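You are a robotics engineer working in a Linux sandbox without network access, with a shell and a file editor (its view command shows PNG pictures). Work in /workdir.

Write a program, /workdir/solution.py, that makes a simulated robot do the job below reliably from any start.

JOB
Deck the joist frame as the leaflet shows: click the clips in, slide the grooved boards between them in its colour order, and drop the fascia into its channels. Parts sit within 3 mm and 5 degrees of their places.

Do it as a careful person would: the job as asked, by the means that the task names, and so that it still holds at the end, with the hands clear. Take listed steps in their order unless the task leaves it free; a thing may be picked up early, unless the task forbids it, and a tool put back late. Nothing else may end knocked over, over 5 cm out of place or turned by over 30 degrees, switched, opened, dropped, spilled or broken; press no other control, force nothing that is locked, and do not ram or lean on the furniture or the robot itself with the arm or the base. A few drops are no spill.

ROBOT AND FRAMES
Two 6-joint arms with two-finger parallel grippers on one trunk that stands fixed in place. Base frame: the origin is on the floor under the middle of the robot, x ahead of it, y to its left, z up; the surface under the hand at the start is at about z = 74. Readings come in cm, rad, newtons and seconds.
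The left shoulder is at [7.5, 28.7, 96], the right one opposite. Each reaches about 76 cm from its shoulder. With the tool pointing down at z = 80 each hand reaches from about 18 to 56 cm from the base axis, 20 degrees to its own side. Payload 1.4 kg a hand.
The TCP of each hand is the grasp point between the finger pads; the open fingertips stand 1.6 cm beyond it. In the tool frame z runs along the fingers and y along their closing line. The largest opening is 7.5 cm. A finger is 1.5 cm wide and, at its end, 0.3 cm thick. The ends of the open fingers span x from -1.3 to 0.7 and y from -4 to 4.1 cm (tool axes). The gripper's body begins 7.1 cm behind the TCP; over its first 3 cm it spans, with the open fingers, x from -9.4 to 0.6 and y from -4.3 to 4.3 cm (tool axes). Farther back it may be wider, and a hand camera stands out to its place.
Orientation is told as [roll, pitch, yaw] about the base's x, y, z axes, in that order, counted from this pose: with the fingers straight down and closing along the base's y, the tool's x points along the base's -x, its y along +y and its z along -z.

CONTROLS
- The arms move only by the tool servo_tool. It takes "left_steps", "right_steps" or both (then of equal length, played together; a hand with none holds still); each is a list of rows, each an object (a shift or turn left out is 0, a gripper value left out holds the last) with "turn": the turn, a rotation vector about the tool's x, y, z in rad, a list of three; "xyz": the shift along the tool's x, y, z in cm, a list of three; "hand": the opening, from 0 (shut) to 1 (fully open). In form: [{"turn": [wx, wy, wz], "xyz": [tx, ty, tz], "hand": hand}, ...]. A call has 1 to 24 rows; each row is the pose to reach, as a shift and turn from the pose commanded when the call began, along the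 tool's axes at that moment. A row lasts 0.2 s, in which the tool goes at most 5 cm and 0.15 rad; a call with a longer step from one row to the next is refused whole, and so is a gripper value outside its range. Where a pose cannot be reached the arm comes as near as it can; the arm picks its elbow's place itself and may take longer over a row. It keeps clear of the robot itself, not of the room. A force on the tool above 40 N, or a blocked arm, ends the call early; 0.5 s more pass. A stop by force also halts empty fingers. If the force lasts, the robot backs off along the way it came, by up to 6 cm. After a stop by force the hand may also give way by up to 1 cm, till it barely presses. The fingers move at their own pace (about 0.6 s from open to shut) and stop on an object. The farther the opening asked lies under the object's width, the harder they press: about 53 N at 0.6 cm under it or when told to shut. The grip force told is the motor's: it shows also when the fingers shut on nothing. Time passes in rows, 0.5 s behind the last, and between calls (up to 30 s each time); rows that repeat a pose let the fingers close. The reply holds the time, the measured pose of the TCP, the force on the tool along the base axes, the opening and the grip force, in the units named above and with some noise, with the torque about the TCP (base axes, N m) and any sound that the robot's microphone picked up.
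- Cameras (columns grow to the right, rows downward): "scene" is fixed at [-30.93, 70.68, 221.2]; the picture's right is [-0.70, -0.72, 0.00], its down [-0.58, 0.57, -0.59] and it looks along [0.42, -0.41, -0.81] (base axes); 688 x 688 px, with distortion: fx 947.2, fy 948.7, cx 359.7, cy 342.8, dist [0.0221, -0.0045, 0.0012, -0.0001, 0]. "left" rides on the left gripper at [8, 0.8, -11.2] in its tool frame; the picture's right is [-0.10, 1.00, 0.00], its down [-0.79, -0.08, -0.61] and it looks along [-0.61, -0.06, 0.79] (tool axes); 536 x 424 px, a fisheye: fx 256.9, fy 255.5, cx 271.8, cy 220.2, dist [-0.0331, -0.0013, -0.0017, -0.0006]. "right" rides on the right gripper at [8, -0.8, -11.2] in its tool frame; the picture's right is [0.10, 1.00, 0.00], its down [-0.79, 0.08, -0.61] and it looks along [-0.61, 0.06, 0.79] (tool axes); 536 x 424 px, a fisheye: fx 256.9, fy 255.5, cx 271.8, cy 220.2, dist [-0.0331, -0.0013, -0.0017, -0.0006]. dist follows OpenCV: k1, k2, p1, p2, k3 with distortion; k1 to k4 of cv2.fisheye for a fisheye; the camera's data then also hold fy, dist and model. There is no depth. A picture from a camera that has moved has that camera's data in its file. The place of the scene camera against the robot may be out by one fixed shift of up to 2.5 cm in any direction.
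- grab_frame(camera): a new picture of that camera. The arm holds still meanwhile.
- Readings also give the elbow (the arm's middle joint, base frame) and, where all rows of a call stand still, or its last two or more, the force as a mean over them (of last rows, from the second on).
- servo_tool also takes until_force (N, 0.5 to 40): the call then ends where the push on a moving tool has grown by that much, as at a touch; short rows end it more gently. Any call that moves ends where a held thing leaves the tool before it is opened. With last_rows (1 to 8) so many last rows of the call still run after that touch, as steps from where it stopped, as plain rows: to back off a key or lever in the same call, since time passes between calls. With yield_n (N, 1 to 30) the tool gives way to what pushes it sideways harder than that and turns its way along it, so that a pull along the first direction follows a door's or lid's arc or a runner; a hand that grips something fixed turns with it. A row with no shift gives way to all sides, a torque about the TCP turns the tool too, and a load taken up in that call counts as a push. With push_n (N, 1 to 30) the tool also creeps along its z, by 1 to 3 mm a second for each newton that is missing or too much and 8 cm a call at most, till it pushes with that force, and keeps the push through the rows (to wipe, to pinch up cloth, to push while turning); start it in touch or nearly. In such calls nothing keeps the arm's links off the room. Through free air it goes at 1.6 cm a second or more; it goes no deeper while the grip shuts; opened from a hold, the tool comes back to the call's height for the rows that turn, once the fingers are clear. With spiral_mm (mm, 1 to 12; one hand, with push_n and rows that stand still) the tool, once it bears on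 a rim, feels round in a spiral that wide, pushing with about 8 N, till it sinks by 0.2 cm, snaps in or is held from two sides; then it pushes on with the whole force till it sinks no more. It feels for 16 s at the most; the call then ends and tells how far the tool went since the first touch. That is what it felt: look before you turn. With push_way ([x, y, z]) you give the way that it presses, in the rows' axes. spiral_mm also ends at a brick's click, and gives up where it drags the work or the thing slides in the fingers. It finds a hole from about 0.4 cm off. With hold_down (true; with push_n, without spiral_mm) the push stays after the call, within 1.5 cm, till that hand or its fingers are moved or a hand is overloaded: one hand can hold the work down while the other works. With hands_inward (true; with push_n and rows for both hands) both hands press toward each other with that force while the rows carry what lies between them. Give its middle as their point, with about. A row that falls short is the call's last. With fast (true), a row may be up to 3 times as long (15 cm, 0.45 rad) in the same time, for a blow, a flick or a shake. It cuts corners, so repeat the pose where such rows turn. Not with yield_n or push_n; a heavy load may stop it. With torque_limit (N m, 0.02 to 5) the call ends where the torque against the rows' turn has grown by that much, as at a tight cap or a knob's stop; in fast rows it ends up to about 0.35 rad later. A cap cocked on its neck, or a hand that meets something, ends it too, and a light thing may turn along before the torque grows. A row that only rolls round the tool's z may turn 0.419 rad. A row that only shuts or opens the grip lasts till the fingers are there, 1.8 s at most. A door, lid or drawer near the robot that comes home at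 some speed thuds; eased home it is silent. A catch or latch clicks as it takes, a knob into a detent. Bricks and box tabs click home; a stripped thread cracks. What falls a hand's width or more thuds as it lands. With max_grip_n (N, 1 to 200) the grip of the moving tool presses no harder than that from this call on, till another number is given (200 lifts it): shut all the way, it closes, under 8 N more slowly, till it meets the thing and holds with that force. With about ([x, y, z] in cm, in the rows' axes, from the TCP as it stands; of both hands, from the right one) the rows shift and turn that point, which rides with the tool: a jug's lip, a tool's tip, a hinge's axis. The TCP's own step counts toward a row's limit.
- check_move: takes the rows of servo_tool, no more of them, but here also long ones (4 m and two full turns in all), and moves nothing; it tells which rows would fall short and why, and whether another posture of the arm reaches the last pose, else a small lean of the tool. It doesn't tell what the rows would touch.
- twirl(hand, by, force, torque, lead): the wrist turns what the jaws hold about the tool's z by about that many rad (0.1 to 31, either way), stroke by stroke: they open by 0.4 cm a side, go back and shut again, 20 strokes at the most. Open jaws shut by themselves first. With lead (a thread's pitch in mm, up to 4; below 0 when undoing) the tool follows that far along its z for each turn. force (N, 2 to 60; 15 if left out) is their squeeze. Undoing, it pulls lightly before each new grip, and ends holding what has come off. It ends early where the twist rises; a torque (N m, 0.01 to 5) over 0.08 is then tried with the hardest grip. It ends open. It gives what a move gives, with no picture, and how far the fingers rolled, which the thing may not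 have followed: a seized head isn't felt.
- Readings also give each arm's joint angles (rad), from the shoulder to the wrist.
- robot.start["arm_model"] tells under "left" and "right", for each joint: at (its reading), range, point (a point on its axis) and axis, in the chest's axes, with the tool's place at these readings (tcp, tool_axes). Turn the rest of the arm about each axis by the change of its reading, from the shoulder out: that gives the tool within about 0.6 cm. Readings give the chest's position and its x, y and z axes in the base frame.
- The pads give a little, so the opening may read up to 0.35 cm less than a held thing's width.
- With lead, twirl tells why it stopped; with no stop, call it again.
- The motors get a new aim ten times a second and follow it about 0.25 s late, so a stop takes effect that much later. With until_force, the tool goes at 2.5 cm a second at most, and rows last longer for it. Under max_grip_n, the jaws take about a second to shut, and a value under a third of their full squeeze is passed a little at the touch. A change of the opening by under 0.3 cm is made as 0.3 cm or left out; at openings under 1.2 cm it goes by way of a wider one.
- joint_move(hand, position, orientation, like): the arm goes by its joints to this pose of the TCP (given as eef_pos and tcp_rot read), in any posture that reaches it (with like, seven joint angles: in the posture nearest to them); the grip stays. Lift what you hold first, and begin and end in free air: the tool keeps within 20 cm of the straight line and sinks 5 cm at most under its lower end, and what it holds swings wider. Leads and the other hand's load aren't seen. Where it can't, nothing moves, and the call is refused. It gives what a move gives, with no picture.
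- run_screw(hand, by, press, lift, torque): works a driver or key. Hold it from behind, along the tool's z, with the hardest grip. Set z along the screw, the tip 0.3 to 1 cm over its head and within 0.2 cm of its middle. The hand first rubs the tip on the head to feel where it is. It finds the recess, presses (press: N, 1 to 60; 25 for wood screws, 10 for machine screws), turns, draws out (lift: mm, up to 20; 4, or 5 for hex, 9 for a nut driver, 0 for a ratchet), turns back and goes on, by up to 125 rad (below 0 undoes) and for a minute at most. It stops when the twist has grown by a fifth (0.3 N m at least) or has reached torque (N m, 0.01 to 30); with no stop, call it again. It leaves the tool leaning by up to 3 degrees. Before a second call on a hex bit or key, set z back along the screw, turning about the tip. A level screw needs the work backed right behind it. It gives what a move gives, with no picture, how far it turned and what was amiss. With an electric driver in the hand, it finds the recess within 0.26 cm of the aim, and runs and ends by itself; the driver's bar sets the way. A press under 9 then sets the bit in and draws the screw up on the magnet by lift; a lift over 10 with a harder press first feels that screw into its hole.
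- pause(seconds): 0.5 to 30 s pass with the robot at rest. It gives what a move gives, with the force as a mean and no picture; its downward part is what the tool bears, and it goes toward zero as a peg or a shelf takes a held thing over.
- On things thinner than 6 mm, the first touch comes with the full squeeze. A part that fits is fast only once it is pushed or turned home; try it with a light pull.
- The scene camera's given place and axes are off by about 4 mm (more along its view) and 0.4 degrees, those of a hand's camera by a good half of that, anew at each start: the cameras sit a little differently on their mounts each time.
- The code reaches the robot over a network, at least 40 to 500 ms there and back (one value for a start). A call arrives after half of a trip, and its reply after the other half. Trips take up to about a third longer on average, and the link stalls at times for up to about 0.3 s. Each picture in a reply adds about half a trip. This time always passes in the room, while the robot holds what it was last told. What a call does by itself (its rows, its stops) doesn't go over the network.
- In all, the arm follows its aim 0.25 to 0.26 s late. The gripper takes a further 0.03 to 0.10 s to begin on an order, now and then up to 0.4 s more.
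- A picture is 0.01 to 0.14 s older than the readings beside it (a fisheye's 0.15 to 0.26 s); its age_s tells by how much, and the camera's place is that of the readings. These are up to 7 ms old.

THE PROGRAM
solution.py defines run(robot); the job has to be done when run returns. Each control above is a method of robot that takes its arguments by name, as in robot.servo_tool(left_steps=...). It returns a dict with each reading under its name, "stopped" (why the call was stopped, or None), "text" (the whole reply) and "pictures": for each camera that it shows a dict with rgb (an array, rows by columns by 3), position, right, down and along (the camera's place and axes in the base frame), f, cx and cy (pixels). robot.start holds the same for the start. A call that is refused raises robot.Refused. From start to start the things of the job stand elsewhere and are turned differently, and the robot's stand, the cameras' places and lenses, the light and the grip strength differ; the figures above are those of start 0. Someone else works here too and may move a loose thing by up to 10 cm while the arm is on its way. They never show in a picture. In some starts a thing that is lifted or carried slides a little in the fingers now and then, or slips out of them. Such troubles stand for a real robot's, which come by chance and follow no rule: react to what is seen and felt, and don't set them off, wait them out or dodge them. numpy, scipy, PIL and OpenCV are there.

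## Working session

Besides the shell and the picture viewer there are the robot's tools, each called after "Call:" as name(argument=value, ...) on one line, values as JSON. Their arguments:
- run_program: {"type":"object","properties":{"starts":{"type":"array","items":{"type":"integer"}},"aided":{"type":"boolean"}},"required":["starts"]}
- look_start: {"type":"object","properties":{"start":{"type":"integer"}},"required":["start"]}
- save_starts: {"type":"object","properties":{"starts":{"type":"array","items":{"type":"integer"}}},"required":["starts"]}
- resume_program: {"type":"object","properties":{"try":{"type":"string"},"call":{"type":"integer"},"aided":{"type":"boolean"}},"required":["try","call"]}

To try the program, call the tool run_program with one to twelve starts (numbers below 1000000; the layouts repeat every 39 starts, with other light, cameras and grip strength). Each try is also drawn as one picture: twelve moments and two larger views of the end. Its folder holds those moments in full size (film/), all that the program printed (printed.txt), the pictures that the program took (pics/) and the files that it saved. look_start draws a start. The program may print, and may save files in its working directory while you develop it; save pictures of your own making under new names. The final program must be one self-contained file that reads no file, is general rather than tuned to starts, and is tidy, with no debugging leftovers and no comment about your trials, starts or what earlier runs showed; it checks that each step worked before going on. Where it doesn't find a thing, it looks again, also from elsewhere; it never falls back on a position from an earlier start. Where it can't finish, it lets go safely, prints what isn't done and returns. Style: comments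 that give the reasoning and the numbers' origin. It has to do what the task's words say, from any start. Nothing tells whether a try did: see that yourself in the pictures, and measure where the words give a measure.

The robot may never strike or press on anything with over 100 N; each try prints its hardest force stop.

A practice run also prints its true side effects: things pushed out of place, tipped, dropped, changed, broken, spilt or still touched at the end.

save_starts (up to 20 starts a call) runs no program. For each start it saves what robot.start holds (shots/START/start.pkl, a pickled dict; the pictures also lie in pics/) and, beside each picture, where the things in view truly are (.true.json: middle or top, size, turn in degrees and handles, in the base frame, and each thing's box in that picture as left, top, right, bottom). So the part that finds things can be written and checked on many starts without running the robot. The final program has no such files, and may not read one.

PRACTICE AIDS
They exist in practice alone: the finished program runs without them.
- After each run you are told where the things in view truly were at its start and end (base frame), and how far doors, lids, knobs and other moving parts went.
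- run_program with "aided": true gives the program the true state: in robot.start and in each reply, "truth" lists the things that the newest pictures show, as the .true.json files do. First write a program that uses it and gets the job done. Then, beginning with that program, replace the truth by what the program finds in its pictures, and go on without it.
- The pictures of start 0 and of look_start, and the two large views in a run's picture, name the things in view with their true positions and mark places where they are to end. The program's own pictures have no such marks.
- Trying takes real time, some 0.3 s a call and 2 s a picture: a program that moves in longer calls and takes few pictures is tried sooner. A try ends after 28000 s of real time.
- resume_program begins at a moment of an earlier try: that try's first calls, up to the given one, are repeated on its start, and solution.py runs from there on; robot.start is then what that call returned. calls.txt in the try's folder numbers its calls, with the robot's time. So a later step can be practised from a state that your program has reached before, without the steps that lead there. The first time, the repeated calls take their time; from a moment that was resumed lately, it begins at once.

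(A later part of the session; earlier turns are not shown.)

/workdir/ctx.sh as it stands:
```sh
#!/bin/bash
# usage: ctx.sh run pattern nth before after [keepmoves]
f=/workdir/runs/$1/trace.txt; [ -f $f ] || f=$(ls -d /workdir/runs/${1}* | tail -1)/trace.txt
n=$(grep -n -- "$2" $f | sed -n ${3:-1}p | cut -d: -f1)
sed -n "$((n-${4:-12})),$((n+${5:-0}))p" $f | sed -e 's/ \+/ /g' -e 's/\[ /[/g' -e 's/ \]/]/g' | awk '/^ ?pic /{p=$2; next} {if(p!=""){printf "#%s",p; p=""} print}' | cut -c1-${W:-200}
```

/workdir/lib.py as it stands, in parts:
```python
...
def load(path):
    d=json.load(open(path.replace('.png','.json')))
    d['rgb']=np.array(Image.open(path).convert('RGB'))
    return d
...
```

```bash
cd /workdir && cat src/75_boards.py src/80_fascia.py src/85_job.py src/89_dev.py
```

```text
# ---------------------------------------------------------------------------
# Boards
# ---------------------------------------------------------------------------

LANES = (6.4, 0.0, -6.4)
NOSE = shift(BOARD[0] / 2, 0, -BOARD[2])  # amid the lower edge of a board's leading end
# Where a board's nose is (frame x): before the near joist, before the far one, safely on that, and at its clips' wings.
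NOSE_NEAR, NOSE_FAR, NOSE_LEDGE, NOSE_FED = -7.3, 2.0, 3.35, 3.7
# Held 7 cm behind its middle, it gets that far while the fingers are still short of the other boards.
BOARD_GRASPS = [(abs(lean - 22) / 10, grasp(7, 2.0, lean)) for lean in range(0, 50, 5)]
# Nearer its middle a board is easier to get at, but it must then be put down and taken anew.
SPARE_GRASPS = [(2, grasp(behind, 2.0, lean)) for behind in (3.5, 0) for lean in (0, 15, 30, 45)]
NEAR_WINGS = -JOIST_X - 1.3
# Forward and sideways, row by row. The arm gives about 1 cm for 3 N, so a nose that is held up bears
# on the clips lightly enough to slide while it is swept twice across the 6 mm in which they catch it.
WRIGGLE = [(0.05 * row, 0.8 * np.sin(row * np.pi / 4)) for row in range(1, 17)] + [(1.2, 0), (1.6, 0), (1.7, 0)]
PUSH_GAP = 3.4  # both fingers bear on the board's end, between its grooves


def pushing(lean):
    """Tool pose, from the top edge of a board's tail, at which the fingers touch it with their tips 1.7 cm deep."""
    tool = tool_at((0, 0, -1.7), lean) @ inv(FINGERTIP)
    knuckle, root = apply(tool, FINGER_OUTLINES[1][0][1:] * np.array([1, 0, 1]))
    return shift(-max(knuckle[0], np.interp(0, (knuckle[2], root[2]), (knuckle[0], root[0])))) @ tool


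class Decker:
    """Feeds a board into its lane and pushes it against the back stop."""

    def __init__(self, room, board, lane):
        self.room, self.board, self.lane = room, board, lane
        self.porter = Porter(room, board, BOARD_GRASPS + SPARE_GRASPS)

    def place(self, nose, above=0.0, rise=0.0):
        """The board with its nose here, rising towards it by this angle."""
        return self.room.frame @ shift(nose, self.lane, above) @ spin(pitch=-rise) @ inv(NOSE)

    def pusher(self, lean, short, above=0.0):
        """Tool pose that touches the tail of the board while that is this far short of home."""
        return self.place(STOP_X - BOARD[0] - short, above) @ shift(BOARD[0] / 2) @ pushing(lean)

    def pushing_leans(self, hand):
        """What each lean costs. At 40 degrees the fingers' front edges stand upright; with less they press down on the tail."""
        costs, fed = {}, STOP_X - NOSE_FED
        for lean in range(0, 50, 5):
            poses = [self.pusher(lean, fed + 2, 4), self.pusher(lean, fed + 1), self.pusher(lean, -1.5)]
            if all(hand.reaches(T, 0.7) and self.room.clearance(hand, T, PUSH_GAP, ['frame']) > 0.8 for T in poses):
                costs[lean] = hand.strain(poses[-1]) + abs(lean - 35) / 10
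        return costs

    def feeding_ways(self):
        """The ways to feed the board in, each with the cost of pushing it home with the same hand."""
        pushes = {hand: min(self.pushing_leans(hand).values(), default=np.inf) for hand in self.room.hands}
        among = [(hand, k) for hand in self.room.hands for k in range(len(BOARD_GRASPS)) if pushes[hand] < np.inf]
        ways = self.porter.ways([self.place(NOSE_NEAR), self.place(NOSE_FED)], among, (0,), ['frame'])
        fed = {way: self.place(NOSE_FED + 1, 3) @ BOARD_GRASPS[way[1]][1] for way in ways}
        return {way: (cost + pushes[way[0]], flip) for way, (cost, flip) in ways.items() if way[0].reaches(fed[way], 0.7)}

    def nose(self):
        """The held board's nose: along the lane, off its middle and over the joists."""
        T = inv(self.room.frame @ shift(y=self.lane)) @ self.porter.place() @ NOSE
        print('  nose', show(T))  #DBG
        return T[:3, 3]

    def pivoted(self, T, R):
        """A command turned by R (frame axes) about the lane's middle on the near joist."""
        pivot = self.room.frame @ shift(-JOIST_X - 1, self.lane)
        return pivot @ R @ inv(pivot) @ T

    def line_up(self):
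        porter, hand = self.porter, self.porter.hand
        for _ in range(3):
            hand.settle(porter.tool(self.place(NOSE_NEAR, 0.6)), 0.15, 2, 0.15, 0.012, porter.held @ NOSE)
            porter.watch()
            if np.all(np.abs(self.nose() - (NOSE_NEAR, 0, 0.6)) < (0.3, 0.2, 0.25)):
                break

    def advance(self, nose):
        """Slide on to here, 3 cm at a time; tells whether it went. It slides so lightly that a hand that lags is held up."""
        for _ in range(4):
            start = self.nose()[0]
            step = min(nose - start, 3)
            if step < 0.8:
                break
            self.porter.hand.follow([self.porter.shifted(step)], pace=1)
            if self.nose()[0] - start < step / 2 - 0.4:
                return False
        return True

    def enter_near(self):
        """The joist stands 6 mm proud of the clips: up to their wings, down onto that ledge, and wriggle in."""
        porter, hand = self.porter, self.porter.hand
        touch, down = NEAR_WINGS + 0.15 - self.nose()[0], self.nose()[2] + 0.6
        hand.follow([porter.shifted(touch), porter.shifted(touch, 0, -down)], pace=0.6)
        porter.watch()
        if self.nose()[2] < -0.5:
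            return False
        # The wings pass 2 mm over the grooves' lower lips, and the arm may have swallowed part of the way down.
        down = np.clip(2 * self.nose()[2], 0, 0.8)
        hand.send([porter.shifted(0, 0, -down)] * 2 + [porter.shifted(x, y, -down) for x, y in WRIGGLE])
        if self.nose()[0] < NEAR_WINGS + 1.1: print('! caught', self.porter.watcher.measure(porter.place(), (NARROW, WIDE)) is not None)  #DBG
        return self.nose()[0] > NEAR_WINGS + 1.1 and self.advance(NOSE_FAR)

    def steer(self, rise):
        """Turn the board along its lane, rising by this angle; tells whether it is between the near clips at all."""
        porter, hand = self.porter, self.porter.hand
        for _ in range(3):
            porter.watch(lane=self.lane)
            # Higher, it rides on top of the wings; further back, it has slid in the fingers instead.
            if self.nose()[2] > 1.2 or self.nose()[0] < NOSE_FAR - 4.5:
                return False
            miss = pose(R=(spin(pitch=-rise) @ inv(porter.place()) @ self.room.frame)[:3, :3])
            print('  miss', show(miss))  #DBG
            if norm(rotvec(miss)[1:]) < 0.015:
                break
            hand.follow([self.pivoted(hand.aim, miss)], pace=0.3)
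        return True

    def reach_ledge(self):
        """Bring the nose over the far joist's edge, raised by half of the angle at which the near clips would bind."""
        if not self.steer(1.8):
            return False
        for _ in range(2):
            if self.nose()[0] < NOSE_LEDGE:
                self.porter.hand.follow([self.porter.shifted(NOSE_FED + 0.3 - self.nose()[0])], pace=0.6)
                self.porter.watch(lane=self.lane)
        if self.nose()[0] < NOSE_LEDGE: print('! ledge missed', self.nose())  #DBG
        return True

    def thread(self):
        """One go at getting the nose through the near clips and onto the far joist; tells whether it worked."""
        porter, hand = self.porter, self.porter.hand
        self.line_up()
        outside, through = porter.shifted(-0.5), False
        try:
            through = self.enter_near() and self.reach_ledge()
        finally:
            # Straight back first: lifted in its lane, the board would lever the clips out.
            # A pull bends the wrist and raises the nose until it binds, so that is turned down beforehand.
            if hand.load and not through:
                print('! back out', self.board.name, self.nose())  #DBG
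                back = porter.shifted(self.room.frame[:3, 0] @ (outside - hand.aim)[:3, 3] - 0.5) @ inv(hand.aim)
                dipped = self.pivoted(hand.aim, spin(pitch=2 * (self.nose()[0] > -JOIST_X)))
                hand.follow([dipped, back @ dipped, outside], pace=1)
        return through

    def release(self):
        """A hand that trails its command would jump on opening and swing the board, so the command first comes back to it."""
        porter, hand = self.porter, self.porter.hand
        self.room.laid[self.lane] = STOP_X - self.nose()[0]
        hand.slide((hand.reading - hand.aim)[:3, 3] * (0.5, 0.7, 0), pace=1, rest=0)
        hand.grip(BOARD[1] + 0.6)
        hand.follow([porter.shifted(-2, 0, 4)], gap=porter.gap, pace=1.5)

    def feed(self):
        room, porter = self.room, self.porter
        porter.fetch(self.feeding_ways())
        hand, hover = porter.hand, self.place(NOSE_NEAR - 2, 3)
        porter.carry(hover)
        view = hand.look()
        view.blocks = [(inv(hand.mount) @ porter.held, [grown(self.board.box, 0.5)])]
        room.sight_frame(hand, view)
        porter.post_watcher([hover, self.place(NOSE_FED)])
        porter.watch()
        if not any(self.thread() for _ in range(7)):
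            raise Setback(f'the {self.board.name} does not go between the clips')
        room.loose.remove(self.board)
        self.release()

    def sight_laid(self):
        """Measure how far the board in the lane is from home; gives how far its nose is off the lane's middle."""
        room = self.room
        slacks = [(0.4, 0.06, 0.06, 0.2, 0.2, 0.3), (2, 0.1, 0.1, 1, 1, 1.5)]
        T = self.porter.watcher.measure(self.place(STOP_X - room.laid[self.lane]), slacks, self.lane)
        if T is None:
            raise Setback(f'the {self.board.name} does not show in its lane')
        print('  laid', show(inv(room.frame @ shift(y=self.lane)) @ T @ NOSE))  #DBG
        along, across, _ = (inv(room.frame) @ T @ NOSE)[:3, 3]
        room.laid[self.lane] = STOP_X - along
        return abs(across - self.lane)

    def guide_in(self):
        """Take a caught board anew, by the very end of its tail, and wriggle its nose between the far clips."""
        porter, hand = self.porter, self.porter.hand
        lying = self.place(STOP_X - self.room.laid[self.lane])
        tool = porter.tool(lying @ shift(-0.6))
        hand.move(shift(z=3.5) @ tool, gap=porter.gap)
        hand.settle(tool, 0.15, 3, 0.25)
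        hand.grip(0)
        porter.held = inv(hand.pose) @ lying
        try:
            if self.nose()[0] < NOSE_LEDGE:
                self.reach_ledge()
            self.steer(0)
            touch = NOSE_FED - self.nose()[0]
            hand.send([porter.shifted(touch + x, 0.7 * y) for x, y in WRIGGLE])
        finally:
            self.release()

    def push_home(self):
        """Let go, the board lies flat and turns freely, so the far clips' tapered fins can centre its nose."""
        room, porter, hand = self.room, self.porter, self.porter.hand
        leans = self.pushing_leans(hand)
        tool = functools.partial(self.pusher, min(leans, key=leans.get, default=35))

        def short():
            return (inv(room.frame) @ (tool(0) - hand.pose))[0, 3]

        entered, pushes, caught = STOP_X - JOIST_X, 0, False  # how short of home it is once its nose is past the tapers
        for _ in range(8):
            room.go(hand, tool(room.laid[self.lane] + 2, 4), PUSH_GAP, height=0)
            astray = self.sight_laid()
            # Wood against wood, the watcher may be 4 mm out; a board that looks that near after two pushes is home as well.
            if pushes and room.laid[self.lane] < (HOME if pushes == 1 else 0.55):
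                room.laid[self.lane] = 0
                return
            if pushes or caught: print('! push again', room.laid[self.lane])  #DBG
            # The fins' tips catch a nose that is 3 mm off the middle.
            if room.laid[self.lane] > entered + 0.7 and (caught or astray > 0.22):
                print('! guide in', room.laid[self.lane], astray)  #DBG
                self.guide_in()
                caught = False
                continue
            hand.settle(tool(room.laid[self.lane] + 1.0), 0.3, 2, 0.3)
            if room.laid[self.lane] > entered:
                hand.follow([porter.shifted(short() - room.laid[self.lane] + 2.5, 0, 0.15)], pace=0.35)
            caught = short() > entered
            if not caught:
                # A command 1.5 cm beyond the stop presses with about 4 N; a second push is twice as hard.
                hand.slide((tool(-3 if pushes else -1.5) - hand.pose)[:3, 3], pace=0.8)
                pushes += 1
            room.laid[self.lane] = np.clip(short(), 0, room.laid[self.lane])
            hand.move(tool(room.laid[self.lane] + 1.0), pace=3, rest=0)
        raise Setback(f'the {self.board.name} stops short of the back stop')

    def lay(self):
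        if self.lane not in self.room.laid:
            self.room.review()
            Facer(self.room).clear_strip()
            self.feed()
        else:
            self.room.withdraw()
            self.porter.watcher.take_post()
        self.push_home()


# ---------------------------------------------------------------------------
# Fascia
# ---------------------------------------------------------------------------

# At home it stands on the table, with 1.7 mm of play across and 2.4 mm along it. The channels end 1 cm under the rails' top.
FASCIA_X, CHANNEL_TOP = -9.4, -1.0
# Held by its top 2 cm, it gets 1.7 cm into the channels before the far finger would meet the boards.
FASCIA_GRASPS = [(abs(lean - 15) / 10 + behind / 3, grasp(behind, 2.0, lean)) for behind in (0, 3) for lean in range(0, 50, 5)]
FOOT = shift(z=-7.5)  # amid its underside
RELEASE = -2.7


class Facer:
    """Lowers the fascia into its channels and lets it drop the last 2 cm."""

    def __init__(self, room):
        self.room, self.fascia, self.flip = room, room.fascia, 0
        self.porter = Porter(room, room.fascia, FASCIA_GRASPS)

    def place(self, x=0.0, y=0.0, foot=-FRAME_HEIGHT):
        """The fascia this far from home, with its foot at this height."""
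        return self.room.frame @ shift(FASCIA_X + x, y, foot) @ spin(yaw=90 + self.flip) @ inv(FOOT)

    def fitting_ways(self):
        return self.porter.ways([self.place(foot=RELEASE), self.place(-1, 0, 4)], but=['frame'])

    def misses(self, T, place):
        """How far the fascia's two lower corners at T are from those at `place`, at most, along the frame's axes."""
        ends = [(s * self.fascia.size[0] / 2, 0, 0) for s in (-1, 1)]
        miss = (apply(T @ FOOT, ends) - apply(place @ FOOT, ends)) @ self.room.frame[:3, :3]
        print('  fascia', show(inv(self.room.frame) @ T @ FOOT @ spin(yaw=-90 - self.flip)), 'miss', miss.ravel())  #DBG
        return np.abs(miss).max(0)

    def foot(self):
        return (inv(self.room.frame) @ self.porter.place() @ FOOT)[:3, 3] - (FASCIA_X, 0, 0)

    def clear_strip(self):
        """The boards are fed in from the front, where the fascia may be standing."""
        self.room.find(self.fascia)
        if distance_to_box(apply(self.fascia.T, self.fascia.shape().points), self.room.frame, FEED_STRIP).min() < 2:
            try:
                self.porter.relocate(self.fitting_ways(), [FEED_STRIP])
            finally:
                self.porter.unload()

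    def line_up(self):
        """Bring the foot between the rails' top and the channels', 3 mm before its place; tells whether it got there.

        The arm swallows 7 mm of any turn from going up to going down, so the last steps all go down.
        """
        porter, hand, high = self.porter, self.porter.hand, self.place(-0.4, 0, 2.0)
        for _ in range(3):
            hand.settle(porter.tool(high), 0.15, 2, 0.6, 0.006, porter.held @ FOOT)
            porter.watch()
            if np.all(self.misses(porter.place(), self.place(-0.4, 0, self.foot()[2])) < (0.2, 0.25, 0.15)):
                break
        for foot in (0.7, -0.3, -0.3):
            hand.follow([porter.shifted(*((-0.3, 0, foot) - self.foot()))], pace=0.5)
            porter.watch()
            if self.foot()[2] < -0.05:
                break
        return np.all(self.misses(porter.place(), self.place(-0.3, 0, -0.5)) < (0.3, 0.3, 0.55))

    def enter(self):
        """Lean it lightly on the rails' ends, which guide it one way, and rock it the other while it sinks."""
        porter, hand = self.porter, self.porter.hand
        for _ in range(5):
            if self.line_up():
                x, y, z = -self.foot() + (0.5, 0, CHANNEL_TOP - 1.1)
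                hand.send([porter.shifted(x * min(1, row / 3), y + 0.55 * np.sin(max(0, row - 4) * np.pi / 4), z * row / 24)
                           for row in range(1, 25)])
                hand.follow([porter.shifted(-0.2, 0, max(RELEASE - self.foot()[2], -1))], pace=0.4)
                porter.watch()
                # A corner on a channel's rim would be 1.7 cm too high, one before a channel 2 cm too near.
                if np.all(self.misses(porter.place(), self.place(foot=RELEASE)) < (0.9, 0.7, 1.0)):
                    return
            hand.follow([porter.shifted(-0.3, 0, 0.6), porter.shifted(-0.5, 0, 3.0 - self.foot()[2])], pace=1)
            porter.watch()
        raise Setback('the fascia does not enter its channels')

    def fit(self):
        room, porter = self.room, self.porter
        room.review()
        self.flip = porter.fetch(self.fitting_ways())
        hand, hover = porter.hand, self.place(-1.5, 0, 4)
        # It would hide the frame from the watcher, so it waits on the worker's side until that has had its look.
        porter.carry(self.place(-1.5, -24 * hand.mirror, 5.5))
        porter.post_watcher([hover, self.place(foot=RELEASE)])
        room.go(hand, hand.drawn_in(porter.tool(hover)))
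        porter.watch([(1.2, 0.5, 0.6, 1.5, 2.5, 1.5)])
        self.enter()
        hand.grip(self.fascia.size[1] + 0.8)
        hand.slide(5 * UP, pace=1.5)
        T = porter.watcher.measure(self.place(), [(0.1, 0.1, 0.2, 0.5, 0.5, 0.3), (0.1, 0.1, 1.2, 0.5, 3, 0.3)])
        if T is None or np.any(self.misses(T, self.place()) > (0.9, 0.7, 0.6)):
            raise Setback('the fascia is not home')


# ---------------------------------------------------------------------------
# The job
# ---------------------------------------------------------------------------

def persist(room, step, porter=None, tries=6):
    """Try a step several times, with empty hands after each setback; tells whether it worked."""
    for _ in range(tries):
        try:
            if porter:
                porter.unload()
            step()
            return True
        except (Setback, room.left.robot.Refused) as setback:
            print(f'Setback: {setback}.')
            print('!', room.left.reply['time_s'], room.right.reply['time_s'], setback)  #DBG
    return False


def work(room):
    clipper, facer = Clipper(room), Facer(room)
    deckers = [Decker(room, board, lane) for board, lane in zip((room.grey, room.beige, room.red), LANES)]
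    steps = [('finding the frame', room.survey, None)]
    steps += [(f'clip {k + 1}', functools.partial(clipper.fit, slot), None) for k, slot in enumerate(SLOTS)]
    steps += [(f'the {decker.board.name}', decker.lay, decker.porter) for decker in deckers]
    steps += [('the fascia', facer.fit, facer.porter)]
    steps = [step for step in steps if step[0] not in room.__dict__.setdefault('done', [])]  #DBG
    while steps and persist(room, *steps[0][1:]):
        room.done.append(steps[0][0]); mark(room, steps[0][0])  #DBG
        steps.pop(0)
    for put_back in [clipper.put_back, facer.porter.unload] + [decker.porter.unload for decker in deckers]:
        persist(room, put_back)
    persist(room, room.withdraw)
    print('Not done: ' + ', '.join(step[0] for step in steps) + '.' if steps else 'The deck is done.')
    print('!', [step[0] for step in steps][:1])  #DBG


import glob, io, os, sys, time, traceback  #DBG
class Counter:  #DBG
    def __init__(s, robot): s.robot, s.n, s.start, s.t, s.marks, s.truth = robot, 0, robot.start, 0, [], None  #DBG
    def __getattr__(s, name):  #DBG
        if name == 'Refused': return s.robot.Refused  #DBG
        def call(**k):  #DBG
            s.n += 1; r = getattr(s.robot, name)(**k); s.last = name; s.t = r.get('time_s', s.t); s.truth = r.get('truth', s.truth); return r  #DBG
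        return call  #DBG
class Pk(pickle.Pickler):  #DBG
    def persistent_id(s, o): return 'robot' if isinstance(o, Counter) else ('cls:' + o.__name__ if isinstance(o, type) and globals().get(o.__name__) is o and o.__name__ not in ('Rotation',) else None)  #DBG
def mark(room, label=''):  #DBG
    c = room.left.robot  #DBG
    if c.last != 'servo_tool': return  #DBG
    for h in room.hands: h.reply = {k: v for k, v in h.reply.items() if k != 'pictures'}  #DBG
    Pk(open(f'ck_{c.t:.1f}.pkl', 'wb')).dump((c.n, room)); print(f'MARK {label} call {c.n} t {c.t}')  #DBG
def load_room(path, c):  #DBG
    class U(pickle.Unpickler):  #DBG
        def persistent_load(s, p): return c if p == 'robot' else globals()[p[4:]]  #DBG
    return U(open(path, 'rb')).load()  #DBG
def dev_room(robot):  #DBG
    c = Counter(robot); t = robot.start['time_s']  #DBG
    if t == 0: return Room(c)  #DBG
    start = os.getcwd().split('_start')[-1]  #DBG
    c.n, room = load_room(sorted(glob.glob(f'/workdir/runs/*_start{start}/ck_{t:.1f}.pkl'))[-1], c)  #DBG
    class Fresh: start = pickle.load(open('/workdir/shots/4/start.pkl', 'rb'))  #DBG
    fresh = Room(Fresh)  #DBG
    for a, b in [(room, fresh)] + list(zip(room.hands, fresh.hands)) + list(zip(room.loose, fresh.loose)):  #DBG
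        for k, v in vars(b).items(): vars(a).setdefault(k, v)  #DBG
    for h in room.hands: h.note(robot.start)  #DBG
    return room  #DBG
def dev_run(robot, job):  #DBG
    out = sys.stdout; sys.stdout = open('trace.txt', 'w', buffering=1); t0 = time.time()  #DBG
    try: job(dev_room(robot))  #DBG
    except Exception: traceback.print_exc(file=sys.stdout); print(traceback.format_exc()[-600:], file=out)  #DBG
    finally:  #DBG
        sys.stdout = out; pickle.dump(LOG, open('log.pkl', 'wb'))  #DBG
        print(''.join(l for l in open('trace.txt') if l.startswith('!')), f'{len(LOG)} pics {time.time() - t0:.0f}s')  #DBG
```

```bash
cd /workdir && sed -n 275,296p src/40_hand.py; sed -n 1,8p src/50_room.py; cat q9.py; ls runs/036_start47 runs/036_start47/film; grep -n "^!\|RELOC\|FETCH\|DRAG\|MARK" runs/036_start47/trace.txt | cut -c1-160
```

```text
                break
            print('   swinging', moved)  #DBG
            self.note(self.robot.pause(seconds=0.5))
        view = self.view(picture, self.gap) if masked else View(picture, self.table_colour)
        LOG.append(dict(side=self.side, picture=picture, reading=self.reading, pose=self.pose, mount=self.mount, white=self.table_colour, gap=self.gap, t=self.reply['time_s'], truth=getattr(self.robot, 'truth', None)))  #DBG
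        print(f'   pic {len(LOG) - 1} {self.side}')  #DBG
        return view

    def calibrate(self):
        """The camera sits some 2 mm off its given place; its view of the open fingers tells how."""
        view = self.look(masked=False)
        # Turned about the camera, so that the slack stays a shift of 2 mm and a turn of 0.2 degrees.
        shape = finger_shape(self.mirror, self.gap)
        shape.points = shape.points - self.mount[:3, 3]
        to_eye = pose(self.mount[:3, 3])
        fit = search(view, shape, inv(self.mount) @ to_eye, (0.2, 0.2, 0.2, 0.2, 0.2, 0.2), radius=10)
        print('calib', self.side, fit.share, fit.count, show(to_eye @ inv(fit.T)))  #DBG
        if fit.share > 0.6:
            self.mount = to_eye @ inv(fit.T)
        return fit.share > 0.6


# ---------------------------------------------------------------------------
# The work place: what is where
# ---------------------------------------------------------------------------

UP = np.array([0.0, 0.0, 1.0])
# Tool poses (x, y, z, lean) of the left hand from which its camera overlooks the table; the right
# hand's are their mirror images. An idle hand waits further out, so that the other can reach across the middle.
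LOOKOUTS = [(31, 27, 102, 22), (25, 27, 102, 0), (36, 10, 102, 22), (38, 40, 100, 25), (26, 8, 102, 0), (28, 22, 90, -15)]
from dv import *
import sys
L=getlog(sys.argv[1]); ims=[]
for i in map(int,sys.argv[2:]):
    l=L[i]; v=mkview(l); ims.append(overlay(v,[],(20,0,516,424),1.5,mask=False,label=i))
sheet(ims,min(3,len(ims)) if len(ims)!=4 else 2,'v/a.png')
runs/036_start47:
calls.txt
ck_197.6.pkl
ck_240.5.pkl
ck_289.5.pkl
ck_370.7.pkl
ck_426.4.pkl
ck_465.4.pkl
ck_504.0.pkl
ck_95.3.pkl
film
film.png
log.pkl
pics
printed.txt
solution.py
trace.txt

runs/036_start47/film:
00_0s.png
01_42s.png
02_65s.png
03_115s.png
04_145s.png
05_207s.png
06_266s.png
07_375s.png
08_472s.png
09_652s.png
10_767s.png
11_861s.png
111:MARK clip 1 call 43 t 95.3
184:! rim
201:MARK clip 2 call 89 t 197.6
232:MARK clip 3 call 105 t 240.5
277:MARK clip 4 call 126 t 289.5
354:MARK clip 5 call 164 t 370.7
402:MARK clip 6 call 188 t 426.4
435:MARK clip 7 call 206 t 465.4
468:MARK clip 8 call 224 t 504.0
482:RELOCATE fascia right 3 2.860586948036958 [-18.  -27.    2.5] [ 0.  0. 90.]
508:! 550.6 ['heard: thud']
510:! 527.2 550.6 what the right hand held has slipped out
602:! 612.8 590.9 the left arm was stopped on its way
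707:! 672.0 648.9 the fascia is nowhere to be seen
812:! 734.0 709.2 the fascia is nowhere to be seen
917:! 794.4 771.1 the fascia is nowhere to be seen
1022:! 854.3 831.4 the fascia is nowhere to be seen
1026:! ['the grey board']
```

```bash
cd /workdir && sed -n 468,512p runs/036_start47/trace.txt | sed -e 's/ \+/ /g' | cut -c1-330; cat runs/036_start47/printed.txt | tail -5
```

```text
MARK clip 8 call 224 t 504.0
 r t=507.9 n=15 at [ 30.95 -27.08 101.62] lag [-0.05 -0.08 -0.38] F [-0.2 0.5 -0.9] gap 1.75/0 
 r t=509.9 n=3 at [ 30.93 -27.09 101.67] lag [-0.07 -0.09 -0.33] F [0.7 0.6 0.6] gap 7.5/0 
 l t=512.6 n=9 at [ 31.07 27.35 101.89] lag [ 0.07 0.35 -0.11] F [ 0.8 -0.4 0.9] gap 1.75/0 
 l t=514.6 n=3 at [ 31.11 27.36 101.81] lag [ 0.11 0.36 -0.19] F [-0.8 0.3 0.9] gap 7.5/0 
 pic 66 left
 pic 67 right
 frame 0.97/198 offset [ 0.02 -0.2 0.25] twist [-1.52 -3.45 -1.4 ]
 frame 0.97/187 offset [0.14 0.25 0.05] twist [-1.27 0.79 2.88]
 review fascia [0.99 1. ]
 review red board [0.96 0.93]
 review clip holder [0.98 1. ]
 review beige board [1. 1.]
 review grey board [0.93 0.96]
RELOCATE fascia right 3 2.860586948036958 [-18. -27. 2.5] [ 0. 0. 90.]
 l t=527.2 n=9 at [ 28.11 45.12 102.1 ] lag [0.11 0.12 0.1 ] F [ 0.3 -0.2 0. ] gap 7.5/0 
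 r t=531.5 n=17 at [ 35.2 -16.62 86.92] lag [-0.62 -0.55 -0.28] F [-0.8 -1.3 -0.3] gap 2.93/0 
 pic 68 right
 frame 0.99/78 offset [ 0.6 0.23 -0.18] twist [-1.38 -0.39 2.73]
 fascia 0.87/150 moved [ 0.71 -0.02 -0.38] [-0.23 1.11 -0.3 ]
 at [ 35.79 -16.24 81.5 ] [ 0. 0. 71.43] twist [-1.38 -0.39 2.73]
 r t=534.0 n=4 at [ 36.01 -15.96 84.19] lag [-0.44 -0.43 -0.29] F [1.7 1.2 0.7] gap 2.93/0 
 r t=535.3 n=2 at [ 35.84 -15.9 84.07] lag [-0.43 -0.25 -0.42] F [0.5 0.5 0.3] gap 2.93/0 
 r t=536.7 n=2 at [ 35.75 -16.07 83.97] lag [-0.52 -0.24 -0.65] F [0.2 0.1 0.5] gap 2.93/0 
 pic 69 right
 frame 1.00/70 offset [ 0.57 0.89 -0.73] twist [-1.01 -1.24 1.75]
 fascia 0.73/141 moved [ 0.04 0.14 -0.49] [-0.68 -0.91 -1.25]
 at [ 35.65 -16.19 81.5 ] [ 0. 0. 70.18] twist [-1.01 -1.24 1.75]
 r t=539.0 n=3 at [ 35.45 -16.01 84.1 ] lag [-0.77 -0.21 -0.75] F [-0.2 -0.3 -0.6] gap 2.93/0 
 r t=540.3 n=2 at [ 35.74 -16.03 84.34] lag [-0.73 -0.2 -0.61] F [-0.3 0.3 0.2] gap 2.93/0 
 pic 70 right
 frame 0.99/72 offset [ 0.37 0.8 -0.43] twist [-1.64 -1.09 2.11]
 fascia 0.80/151 moved [-0.25 0.05 -0.1 ] [-0.79 0.17 0.32]
 at [ 35.6 -16.17 81.5 ] [ 0. 0. 70.51] twist [-1.64 -1.09 2.11]
 r t=543.0 n=5 at [ 35.79 -15.93 81.76] lag [-0.59 -0.12 -0.05] F [-0.7 -0.3 0.6] gap 2.93/0 
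 r t=544.3 n=2 at [ 35.67 -16.04 81.12] lag [-0.58 -0.14 -0.13] F [0.4 0.8 0.4] gap 2.93/0 
 grasp off [-0.02 -0.02 -0.08] [-0.55 0.05 0.09]
 r t=546.1 n=3 at [ 35.66 -16.02 81.11] lag [-0.59 -0.12 -0.14] F [0.5 0.1 2. ] gap 1.56/58 
 r t=547.8 n=4 at [ 35.27 -16.24 83.19] lag [-0.98 -0.34 -1.06] F [ 0.5 -0.6 -1.9] gap 1.56/59 
 r t=550.6 n=12 at [ 34.99 -22.09 84.02] lag [-0.42 -0.48 -0.1 ] F [ 0.2 -0.4 1. ] gap 0.0/43 ['heard: thud', 'stopped in row 11 (right hand): the held thing left the tool; the commanded pose is now the measured one']
! 550.6 ['heard: thud']
Setback: what the right hand held has slipped out.
! 527.2 550.6 what the right hand held has slipped out
 r t=555.8 n=21 at [ 30.96 -26.84 101.79] lag [-0.04 0.16 -0.21] F [-0.3 -1.2 -1.4] gap 0.0/43 
 r t=557.8 n=3 at [ 30.97 -26.89 101.81] lag [-0.03 0.11 -0.19] F [ 0. -0.3 -0.5] gap 7.49/0 
! 734.0 709.2 the fascia is nowhere to be seen
! 794.4 771.1 the fascia is nowhere to be seen
! 854.3 831.4 the fascia is nowhere to be seen
! ['the grey board']
 139 pics 789s
```

View /workdir/runs/036_start47/film.png

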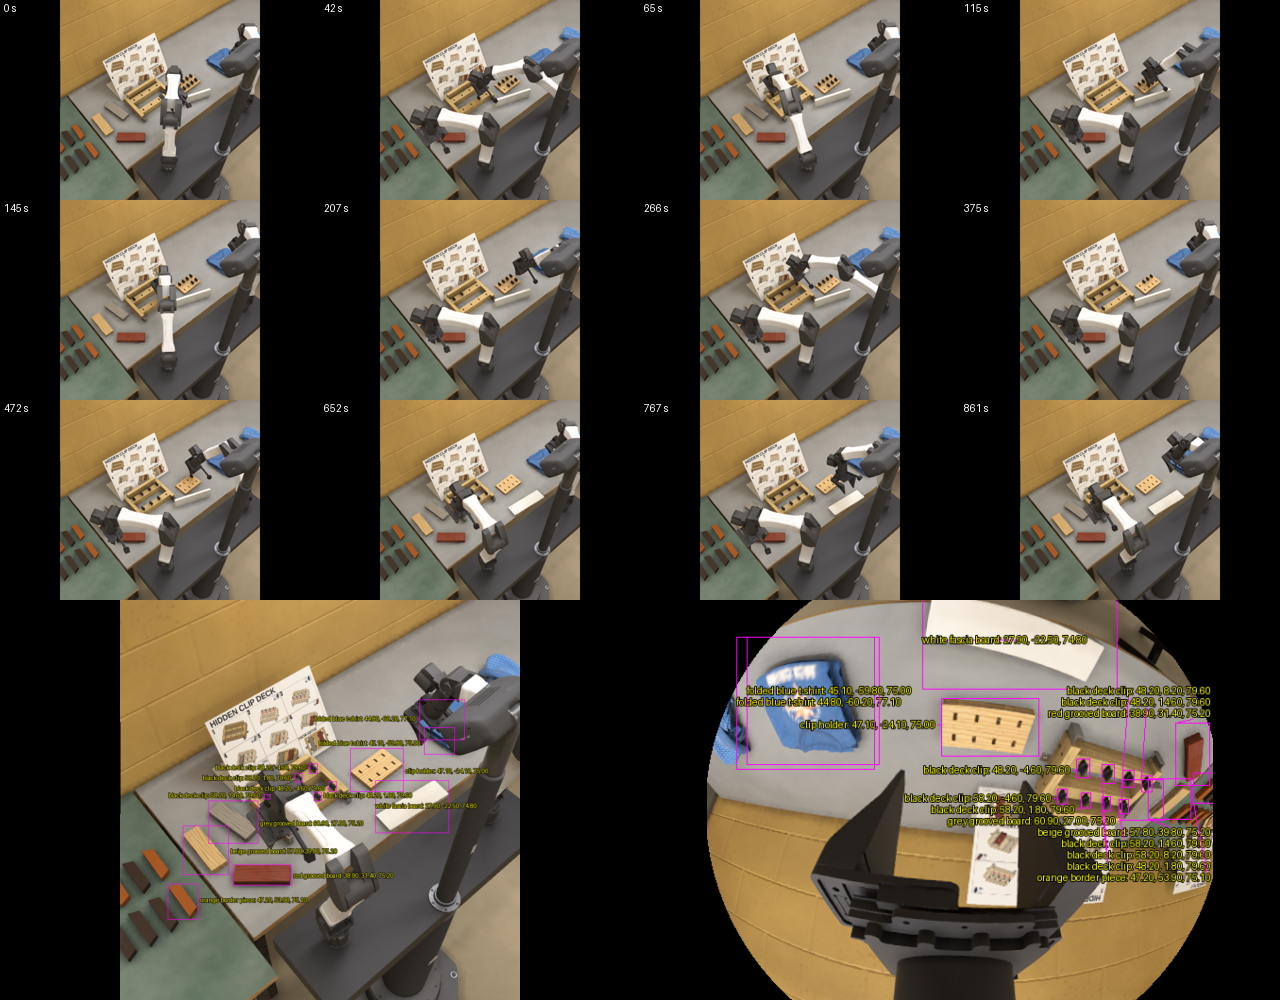

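```bash
cd /workdir && python - <<'E'
import json,glob
d=json.load(open('shots/4/pics/000_scene.true.json')) if glob.glob('shots/4/pics/000_scene.true.json') else None
for t in (d if isinstance(d,list) else d.get('things',d)):
    if 'fascia' in str(t): print(t)
E
grep -n "^!\|RELOC\|FETCH\|DRAG\|MARK" runs/036_start57/trace.txt | cut -c1-120 | tail -32 | head -24; W=170 ./ctx.sh 036_start57 "guide in" 1 22 45
```

```text
{'name': 'white fascia board', 'centre': [27.4, -7.6, 77.7], 'size': [25.6, 1.6, 7.5], 'yaw': -90.0, 'tilt': 0, 'foot_top_z': [74.0, 81.5], 'box': [152, 426, 220, 550]}
821:! push again 3.3249404360187693
830:! push again 3.333659593621297
839:! push again 3.3432220193327105
848:! push again 3.3553629504593747
857:! push again 3.3627019882925335
866:! push again 3.378810582155044
871:! 823.8 762.3 the beige board stops short of the back stop
890:! push again 3.307255125690366
899:! push again 3.31710638659286
908:! push again 3.329799295216283
917:! push again 3.342372296776661
926:! push again 3.348047022339255
935:! push again 3.350812280089782
944:! push again 3.3546195687684577
949:! 896.2 832.9 the beige board stops short of the back stop
967:! push again 3.3090282128744235
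976:! push again 3.332419124207952
985:! push again 3.341988366311913
994:! push again 3.355050728387374
1003:! push again 3.3662976187315685
1012:! push again 3.3722213221048882
1021:! push again 3.3776836466225166
1026:! 967.2 905.3 the beige board stops short of the back stop
1045:! push again 3.3194883692942074
 watch 0.90/114 off [-0.02 -0.11 -0.03] [-0.01 -1.19 0.23]
 watch 0.90/113 off [-0.02 -0.09 -0.06] [-0.07 -1.38 0.13]
 nose [1.46 -0.13 0.35] [1.24 -2.04 -0.47]
 nose [1.46 -0.13 0.35] [1.24 -2.04 -0.47]
 miss [0. 0. 0.] [-1.24 0.25 0.43]
 nose [1.46 -0.13 0.35] [1.24 -2.04 -0.47]
 nose [1.46 -0.13 0.35] [1.24 -2.04 -0.47]
 l t=572.4 n=8 at [41.67 -0.81 80.94] lag [-0.61 0.33 1.55] F [-4.2 2.5 3.] gap 5.58/52 
#81 watch 0.80/142 off [-0.08 -0.1 -0.06] [-0.04 -0.42 -0.53]
 watch 0.81/142 off [-0.07 -0.07 -0.1] [-0.12 -0.62 -0.68]
 nose [3.76 -0.24 0.38] [1.54 -2.04 -1.14]
 nose [3.76 -0.24 0.38] [1.54 -2.04 -1.14]
 nose [3.76 -0.24 0.38] [1.54 -2.04 -1.14]
 l t=574.8 n=1 at [41.61 -0.9 80.96] lag [-0.37 0.01 1.57] F [2.8 -2.4 5.3] gap 5.58/52 
 l t=576.8 n=3 at [41.99 -1.04 80.47] lag [0.01 -0.13 1.08] F [0.3 0.6 1.2] gap 6.17/0 
 l t=578.9 n=6 at [40.11 -0.87 83.43] lag [0.13 0.04 0.04] F [1.2 -1. -0.2] gap 6.87/0 
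 l t=581.2 n=7 at [36.57 -0.01 85.57] lag [0.02 0.11 0.12] F [0.2 -0.9 -0.1] gap 3.37/0 
#82 watch 0.52/225 off [0.01 0.06 0.1] [0.01 -0.04 -0.58]
 watch 0.93/227 off [0.03 -0.12 0.01] [1.04 -0.47 -4.86]
 laid [3.78 -0.8 0.08] [1.04 -0.47 -4.86]
! guide in 4.768382976716941 0.7997192978736617
 l t=584.8 n=7 at [41.26 -0.92 85.14] lag [0.09 -0.1 0.52] F [-0.6 0.5 -0.3] gap 6.87/0 
 l t=586.9 n=6 at [41.07 -0.84 83.03] lag [-0.01 -0.13 2.43] F [0.3 0. 7.7] gap 6.87/0 
 l t=588.9 n=3 at [41.01 -0.65 82.99] lag [-0.07 0.06 2.39] F [0. -0.2 6.8] gap 0.0/31 
 nose [3.78 -0. -0.] [-0. 0. -0.]
#83 watch 0.92/210 off [-0.16 -0.3 0.29] [0.58 -2.29 -2.88]
 watch 0.93/206 off [-0.13 -0.16 0.12] [0.77 -3.46 -3.86]
 nose [3.71 -0.71 0.63] [0.58 -2.29 -2.88]
 nose [3.71 -0.71 0.63] [0.58 -2.29 -2.88]
 miss [0. 0. 0.] [-0.47 2.31 2.86]
 l t=592.0 n=4 at [41.05 -0.69 82.97] lag [-0.15 0.32 2.11] F [-3.1 1.4 5.5] gap 0.0/31 
#84 watch 0.93/209 off [0.04 -0.19 0.27] [0.17 -2.53 -2.07]
 watch 0.92/205 off [0.06 -0.09 0.15] [0.21 -3.37 -2.73]
 nose [3.72 -0.68 0.62] [0.78 -2.5 -2.96]
 nose [3.72 -0.68 0.62] [0.78 -2.5 -2.96]
 miss [0. 0. 0.] [-0.65 2.54 2.93]
 l t=595.0 n=4 at [41.1 -0.73 82.97] lag [-0.25 0.56 1.83] F [-1.7 1.4 4.6] gap 0.0/31 
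#85 watch 0.94/209 off [0.06 -0.37 0.37] [0.23 -2.74 -2.86]
 watch 0.94/205 off [0.07 -0.28 0.26] [0.26 -3.57 -3.54]
 nose [3.72 -0.64 0.59] [0.73 -2.3 -2.64]
 nose [3.72 -0.64 0.59] [0.73 -2.3 -2.64]
 miss [0. 0. 0.] [-0.63 2.33 2.61]
 l t=598.1 n=4 at [41.15 -0.89 83.02] lag [-0.36 0.65 1.62] F [-2.7 2.8 3.2] gap 0.0/32 
 nose [3.59 -0.13 -0.09] [0.46 0.32 -0.16]
 l t=602.8 n=19 at [41.78 -0.89 83.] lag [-1.54 0.65 1.6] F [-8.7 5.7 3.4] gap 0.0/31 
 nose [4.03 -0.06 -0.75] [0.71 2.68 0.06]
 l t=604.0 n=2 at [41.78 -0.92 83.05] lag [-0.77 0.16 1.65] F [1.2 -1.1 5.5] gap 0.0/31 
 l t=606.0 n=3 at [42.27 -2.19 83.31] lag [-0.28 -1.11 1.91] F [0.9 -2.5 3.8] gap 6.15/0 
 l t=608.1 n=6 at [40.65 -1.11 85.51] lag [0.1 -0.03 0.11] F [1.4 -0.2 0.3] gap 6.87/0 
 l t=611.0 n=10 at [36.93 -0.07 85.59] lag [0.1 0.05 0.14] F [1.4 -1. -0.7] gap 3.37/0 
#86 watch 0.54/213 off [-0.29 0.03 0.09] [0.02 -0.09 -0.61]
 watch 0.93/221 off [-0.23 -0.15 -0.03] [1.06 -0.41 -4.88]
 laid [3.79 -0.83 0.03] [1.06 -0.41 -4.88]
! guide in 4.758191804018491 0.8266662424007388
 l t=614.9 n=9 at [40.94 -0.99 87.13] lag [0.21 -0.22 0.6] F [-1.4 1.6 -0.2] gap 6.87/0 
 l t=617.1 n=6 at [40.59 -0.68 83.27] lag [0.07 -0.13 0.84] F [-0.5 1.2 0.5] gap 6.87/0 
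 l t=618.4 n=2 at [40.55 -0.67 82.77] lag [-0.11 -0.04 0.58] F [-1.9 1. 0.6] gap 6.87/0 
 l t=619.7 n=2 at [40.79 -0.78 83.02] lag [-0.05 -0.05 0.57] F [-2.1 1.4 0.] gap 6.87/0 
 l t=621.4 n=3 at [40.64 -0.65 83.03] lag [-0.2 0.08 0.58] F [-0.2 -0.8 -0.1] gap 5.76/52 
 nose [3.79 0. 0.] [0. 0. -0.]
#87 watch 0.91/150 off [-0.06 -0.3 0.11] [0.35 -0.08 -2.02]
```

```bash
cd /workdir && W=170 ./ctx.sh 036_start57 "guide in" 2 -8 42; cat q11.py; python q11.py 036_start57:81 036_start57:82 036_start57:92 036_start57:95
```

```text
from dv import *
import sys
ims=[]
for a in sys.argv[1:]:
    run,i=a.split(':'); l=getlog(run)[int(i)]; v=mkview(l); v.blocks=l['blocks']; sh=box_outline(l['size'],l['held'])
    px=v.project(apply(l['held'],sh.points)); c=(px.min(0)+px.max(0))/2; c=np.clip(c,(110,80),(426,344))
    ims.append(overlay(v,[(sh,l['held'])],(c[0]-110,c[1]-80,c[0]+110,c[1]+80),4,label=a[4:]))
sheet(ims,2,'v/a.png')./ctx.sh: line 5: n--8: arithmetic syntax error in expression (error token is "8")
Traceback (most recent call last):
  File "/workdir/q11.py", line 5, in <module>
    run,i=a.split(':'); l=getlog(run)[int(i)]; v=mkview(l); v.blocks=l['blocks']; sh=box_outline(l['size'],l['held'])
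                                                                     ~^^^^^^^^^^
KeyError: 'blocks'
```

View /workdir/v/a.png

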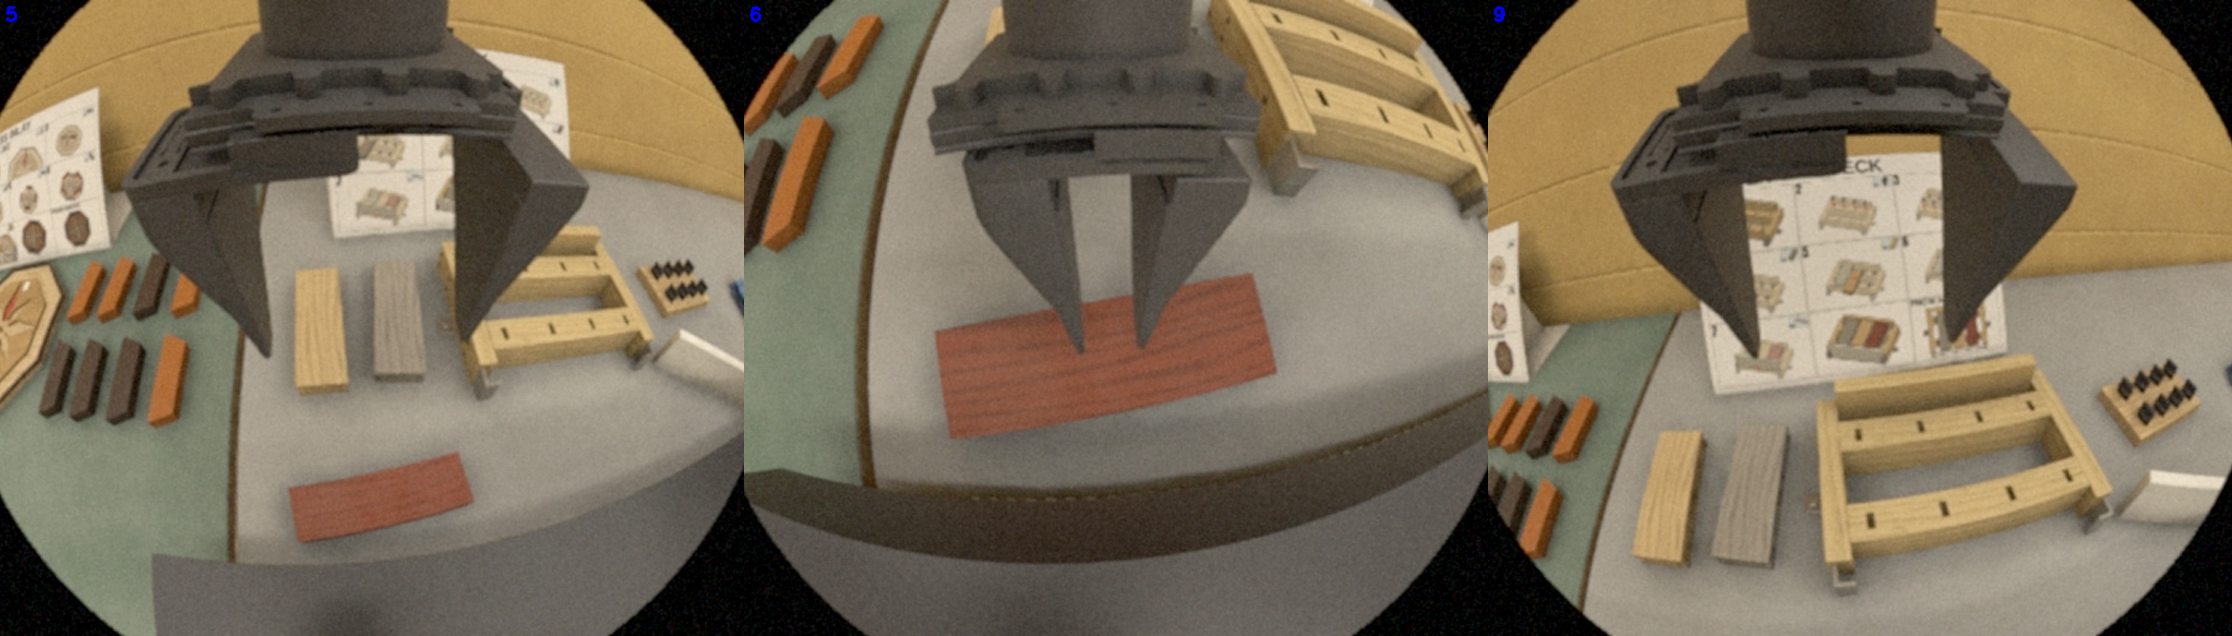

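```bash
cd /workdir && n=$(grep -n "guide in" runs/036_start57/trace.txt | sed -n 2p | cut -d: -f1); sed -n "$((n+7)),$((n+62))p" runs/036_start57/trace.txt | sed -e 's/ \+/ /g' | grep -v "^ nose" | cut -c1-150; python q11.py 036_start57:81 036_start57:82 036_start57:89 036_start57:91
```

```text
 pic 87 right
 watch 0.91/150 off [-0.06 -0.3 0.11] [ 0.35 -0.08 -2.02]
 watch 0.91/160 off [-0.05 -0.26 0.06] [ 0.65 -0.36 -2.21]
 miss [0. 0. 0.] [-0.35 0.09 2.02]
 l t=624.2 n=3 at [40.76 -0.84 83.07] lag [-0.12 0.1 0.61] F [ 1.5 -0.5 0.5] gap 5.76/52 
 pic 88 right
 watch 0.88/148 off [ 0.01 0.01 -0.03] [ 0.06 -0.02 0.14]
 watch 0.87/140 off [ 0.02 0.04 -0.07] [-0.09 -0.21 -0.01]
 miss [0. 0. 0.] [-0.29 0.02 0.22]
 l t=630.2 n=19 at [42.06 -0.82 82.98] lag [-0.37 0.12 0.52] F [-2.9 3.5 -1.1] gap 5.76/52 
 l t=631.3 n=1 at [42.09 -0.84 83.02] lag [-0.16 0.02 0.56] F [ 0.5 -1.8 1.7] gap 5.76/52 
 l t=633.0 n=3 at [42.08 -0.81 83. ] lag [-0.17 0.05 0.54] F [ 0.4 -1.2 -0.3] gap 6.15/0 
 l t=635.1 n=6 at [40.45 -0.92 86.37] lag [ 0.2 -0.07 -0.09] F [ 2.4 -0.6 -0.4] gap 6.87/0 
 l t=638.0 n=10 at [37.99 -0.01 85.55] lag [0.07 0.11 0.1 ] F [ 1.2 -0.4 -0.1] gap 3.37/0 
 pic 89 right
 watch 0.93/205 off [ 0.06 -0.18 -0.04] [ 0.32 -0.14 -0.03]
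 watch 0.93/203 off [ 0.06 -0.19 -0.03] [ 1.06 -0.12 -0.08]
 laid [ 5.19 -0.17 -0.02] [ 0.32 -0.14 -0.03]
 l t=641.4 n=6 at [39. -0.39 82.06] lag [ 0.08 -0.17 0.7 ] F [0. 0.4 0.5] gap 3.37/0 
 l t=642.7 n=2 at [39.02 -0.09 81.48] lag [ 0.12 -0.14 0.73] F [-0.7 -0.4 0.3] gap 3.37/0 
 l t=643.8 n=1 at [39. -0.07 81.63] lag [0.01 0.05 0.18] F [-0.1 0. -0.3] gap 3.37/0 
 l t=645.4 n=4 at [38. -0.09 85.65] lag [0.01 0.03 0.2 ] F [-0.5 -0.4 0.2] gap 3.37/0 
 pic 90 right
 watch 0.93/203 off [-0. -0.18 -0.04] [ 0.32 -0.15 -0.01]
 watch 0.94/202 off [-0.01 -0.19 -0.03] [ 1.07 -0.12 -0.04]
 laid [ 5.19 -0.17 -0.02] [ 0.32 -0.15 -0.01]
! push again 3.35774954907807
 l t=648.8 n=6 at [39.11 -0.25 82. ] lag [ 0.14 -0.11 0.74] F [-1.1 0. 0. ] gap 3.37/0 
 l t=650.1 n=2 at [39.04 -0.1 81.46] lag [ 0.19 -0.09 0.75] F [0.3 0.1 0.1] gap 3.37/0 
 l t=651.2 n=1 at [39.05 0.02 81.6 ] lag [0.06 0.14 0.15] F [ 0.6 -1.2 -1.5] gap 3.37/0 
 l t=652.9 n=4 at [37.96 -0.07 85.52] lag [-0.03 0.05 0.07] F [ 1.1 -1.1 0.3] gap 3.37/0 
 pic 91 right
 watch 0.93/204 off [-0.01 -0.19 -0.04] [ 0.32 -0.13 0. ]
 watch 0.93/203 off [-0.02 -0.2 -0.02] [ 1.03 -0.08 -0. ]
 laid [ 5.19 -0.17 -0.02] [ 0.32 -0.13 0. ]
! push again 3.360967885362534
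 l t=656.4 n=6 at [39.15 -0.33 81.96] lag [ 0.14 -0.17 0.57] F [-0.1 0.4 0.7] gap 3.37/0 
 l t=657.7 n=2 at [39.02 -0.09 81.46] lag [ 0.17 -0.14 0.58] F [ 0.6 -0.1 1.4] gap 3.37/0 
 l t=658.8 n=1 at [39.13 -0.16 81.74] lag [ 0.15 -0.04 0.29] F [-1.3 -0.2 -0.9] gap 3.37/0 
 l t=660.4 n=4 at [37.94 -0.1 85.45] lag [-0.04 0.02 -0. ] F [ 0.1 1. -0.5] gap 3.37/0 
 pic 92 right
 watch 0.93/203 off [-0. -0.19 -0.04] [ 0.33 -0.13 -0.01]
 watch 0.94/202 off [-0.01 -0.2 -0.03] [ 1.04 -0.07 -0.01]
 laid [ 5.19 -0.17 -0.02] [ 0.33 -0.13 -0.01]
! push again 3.356303669221459
 l t=663.9 n=6 at [39.27 -0.18 82.17] lag [ 0.24 -0.05 0.71] F [-0.9 -0.5 0.6] gap 3.37/0 
 l t=665.2 n=2 at [39.06 -0.04 81.48] lag [0.31 0.03 0.74] F [-0.1 0.1 0.3] gap 3.37/0 
 l t=666.3 n=1 at [39.04 0.04 81.64] lag [0.05 0.16 0.19] F [ 0.9 -0.2 -1.5] gap 3.37/0 
 l t=668.0 n=4 at [38.08 0.05 85.35] lag [ 0.09 0.17 -0.1 ] F [-0.1 0.2 -1.2] gap 3.37/0 
 pic 93 right
```

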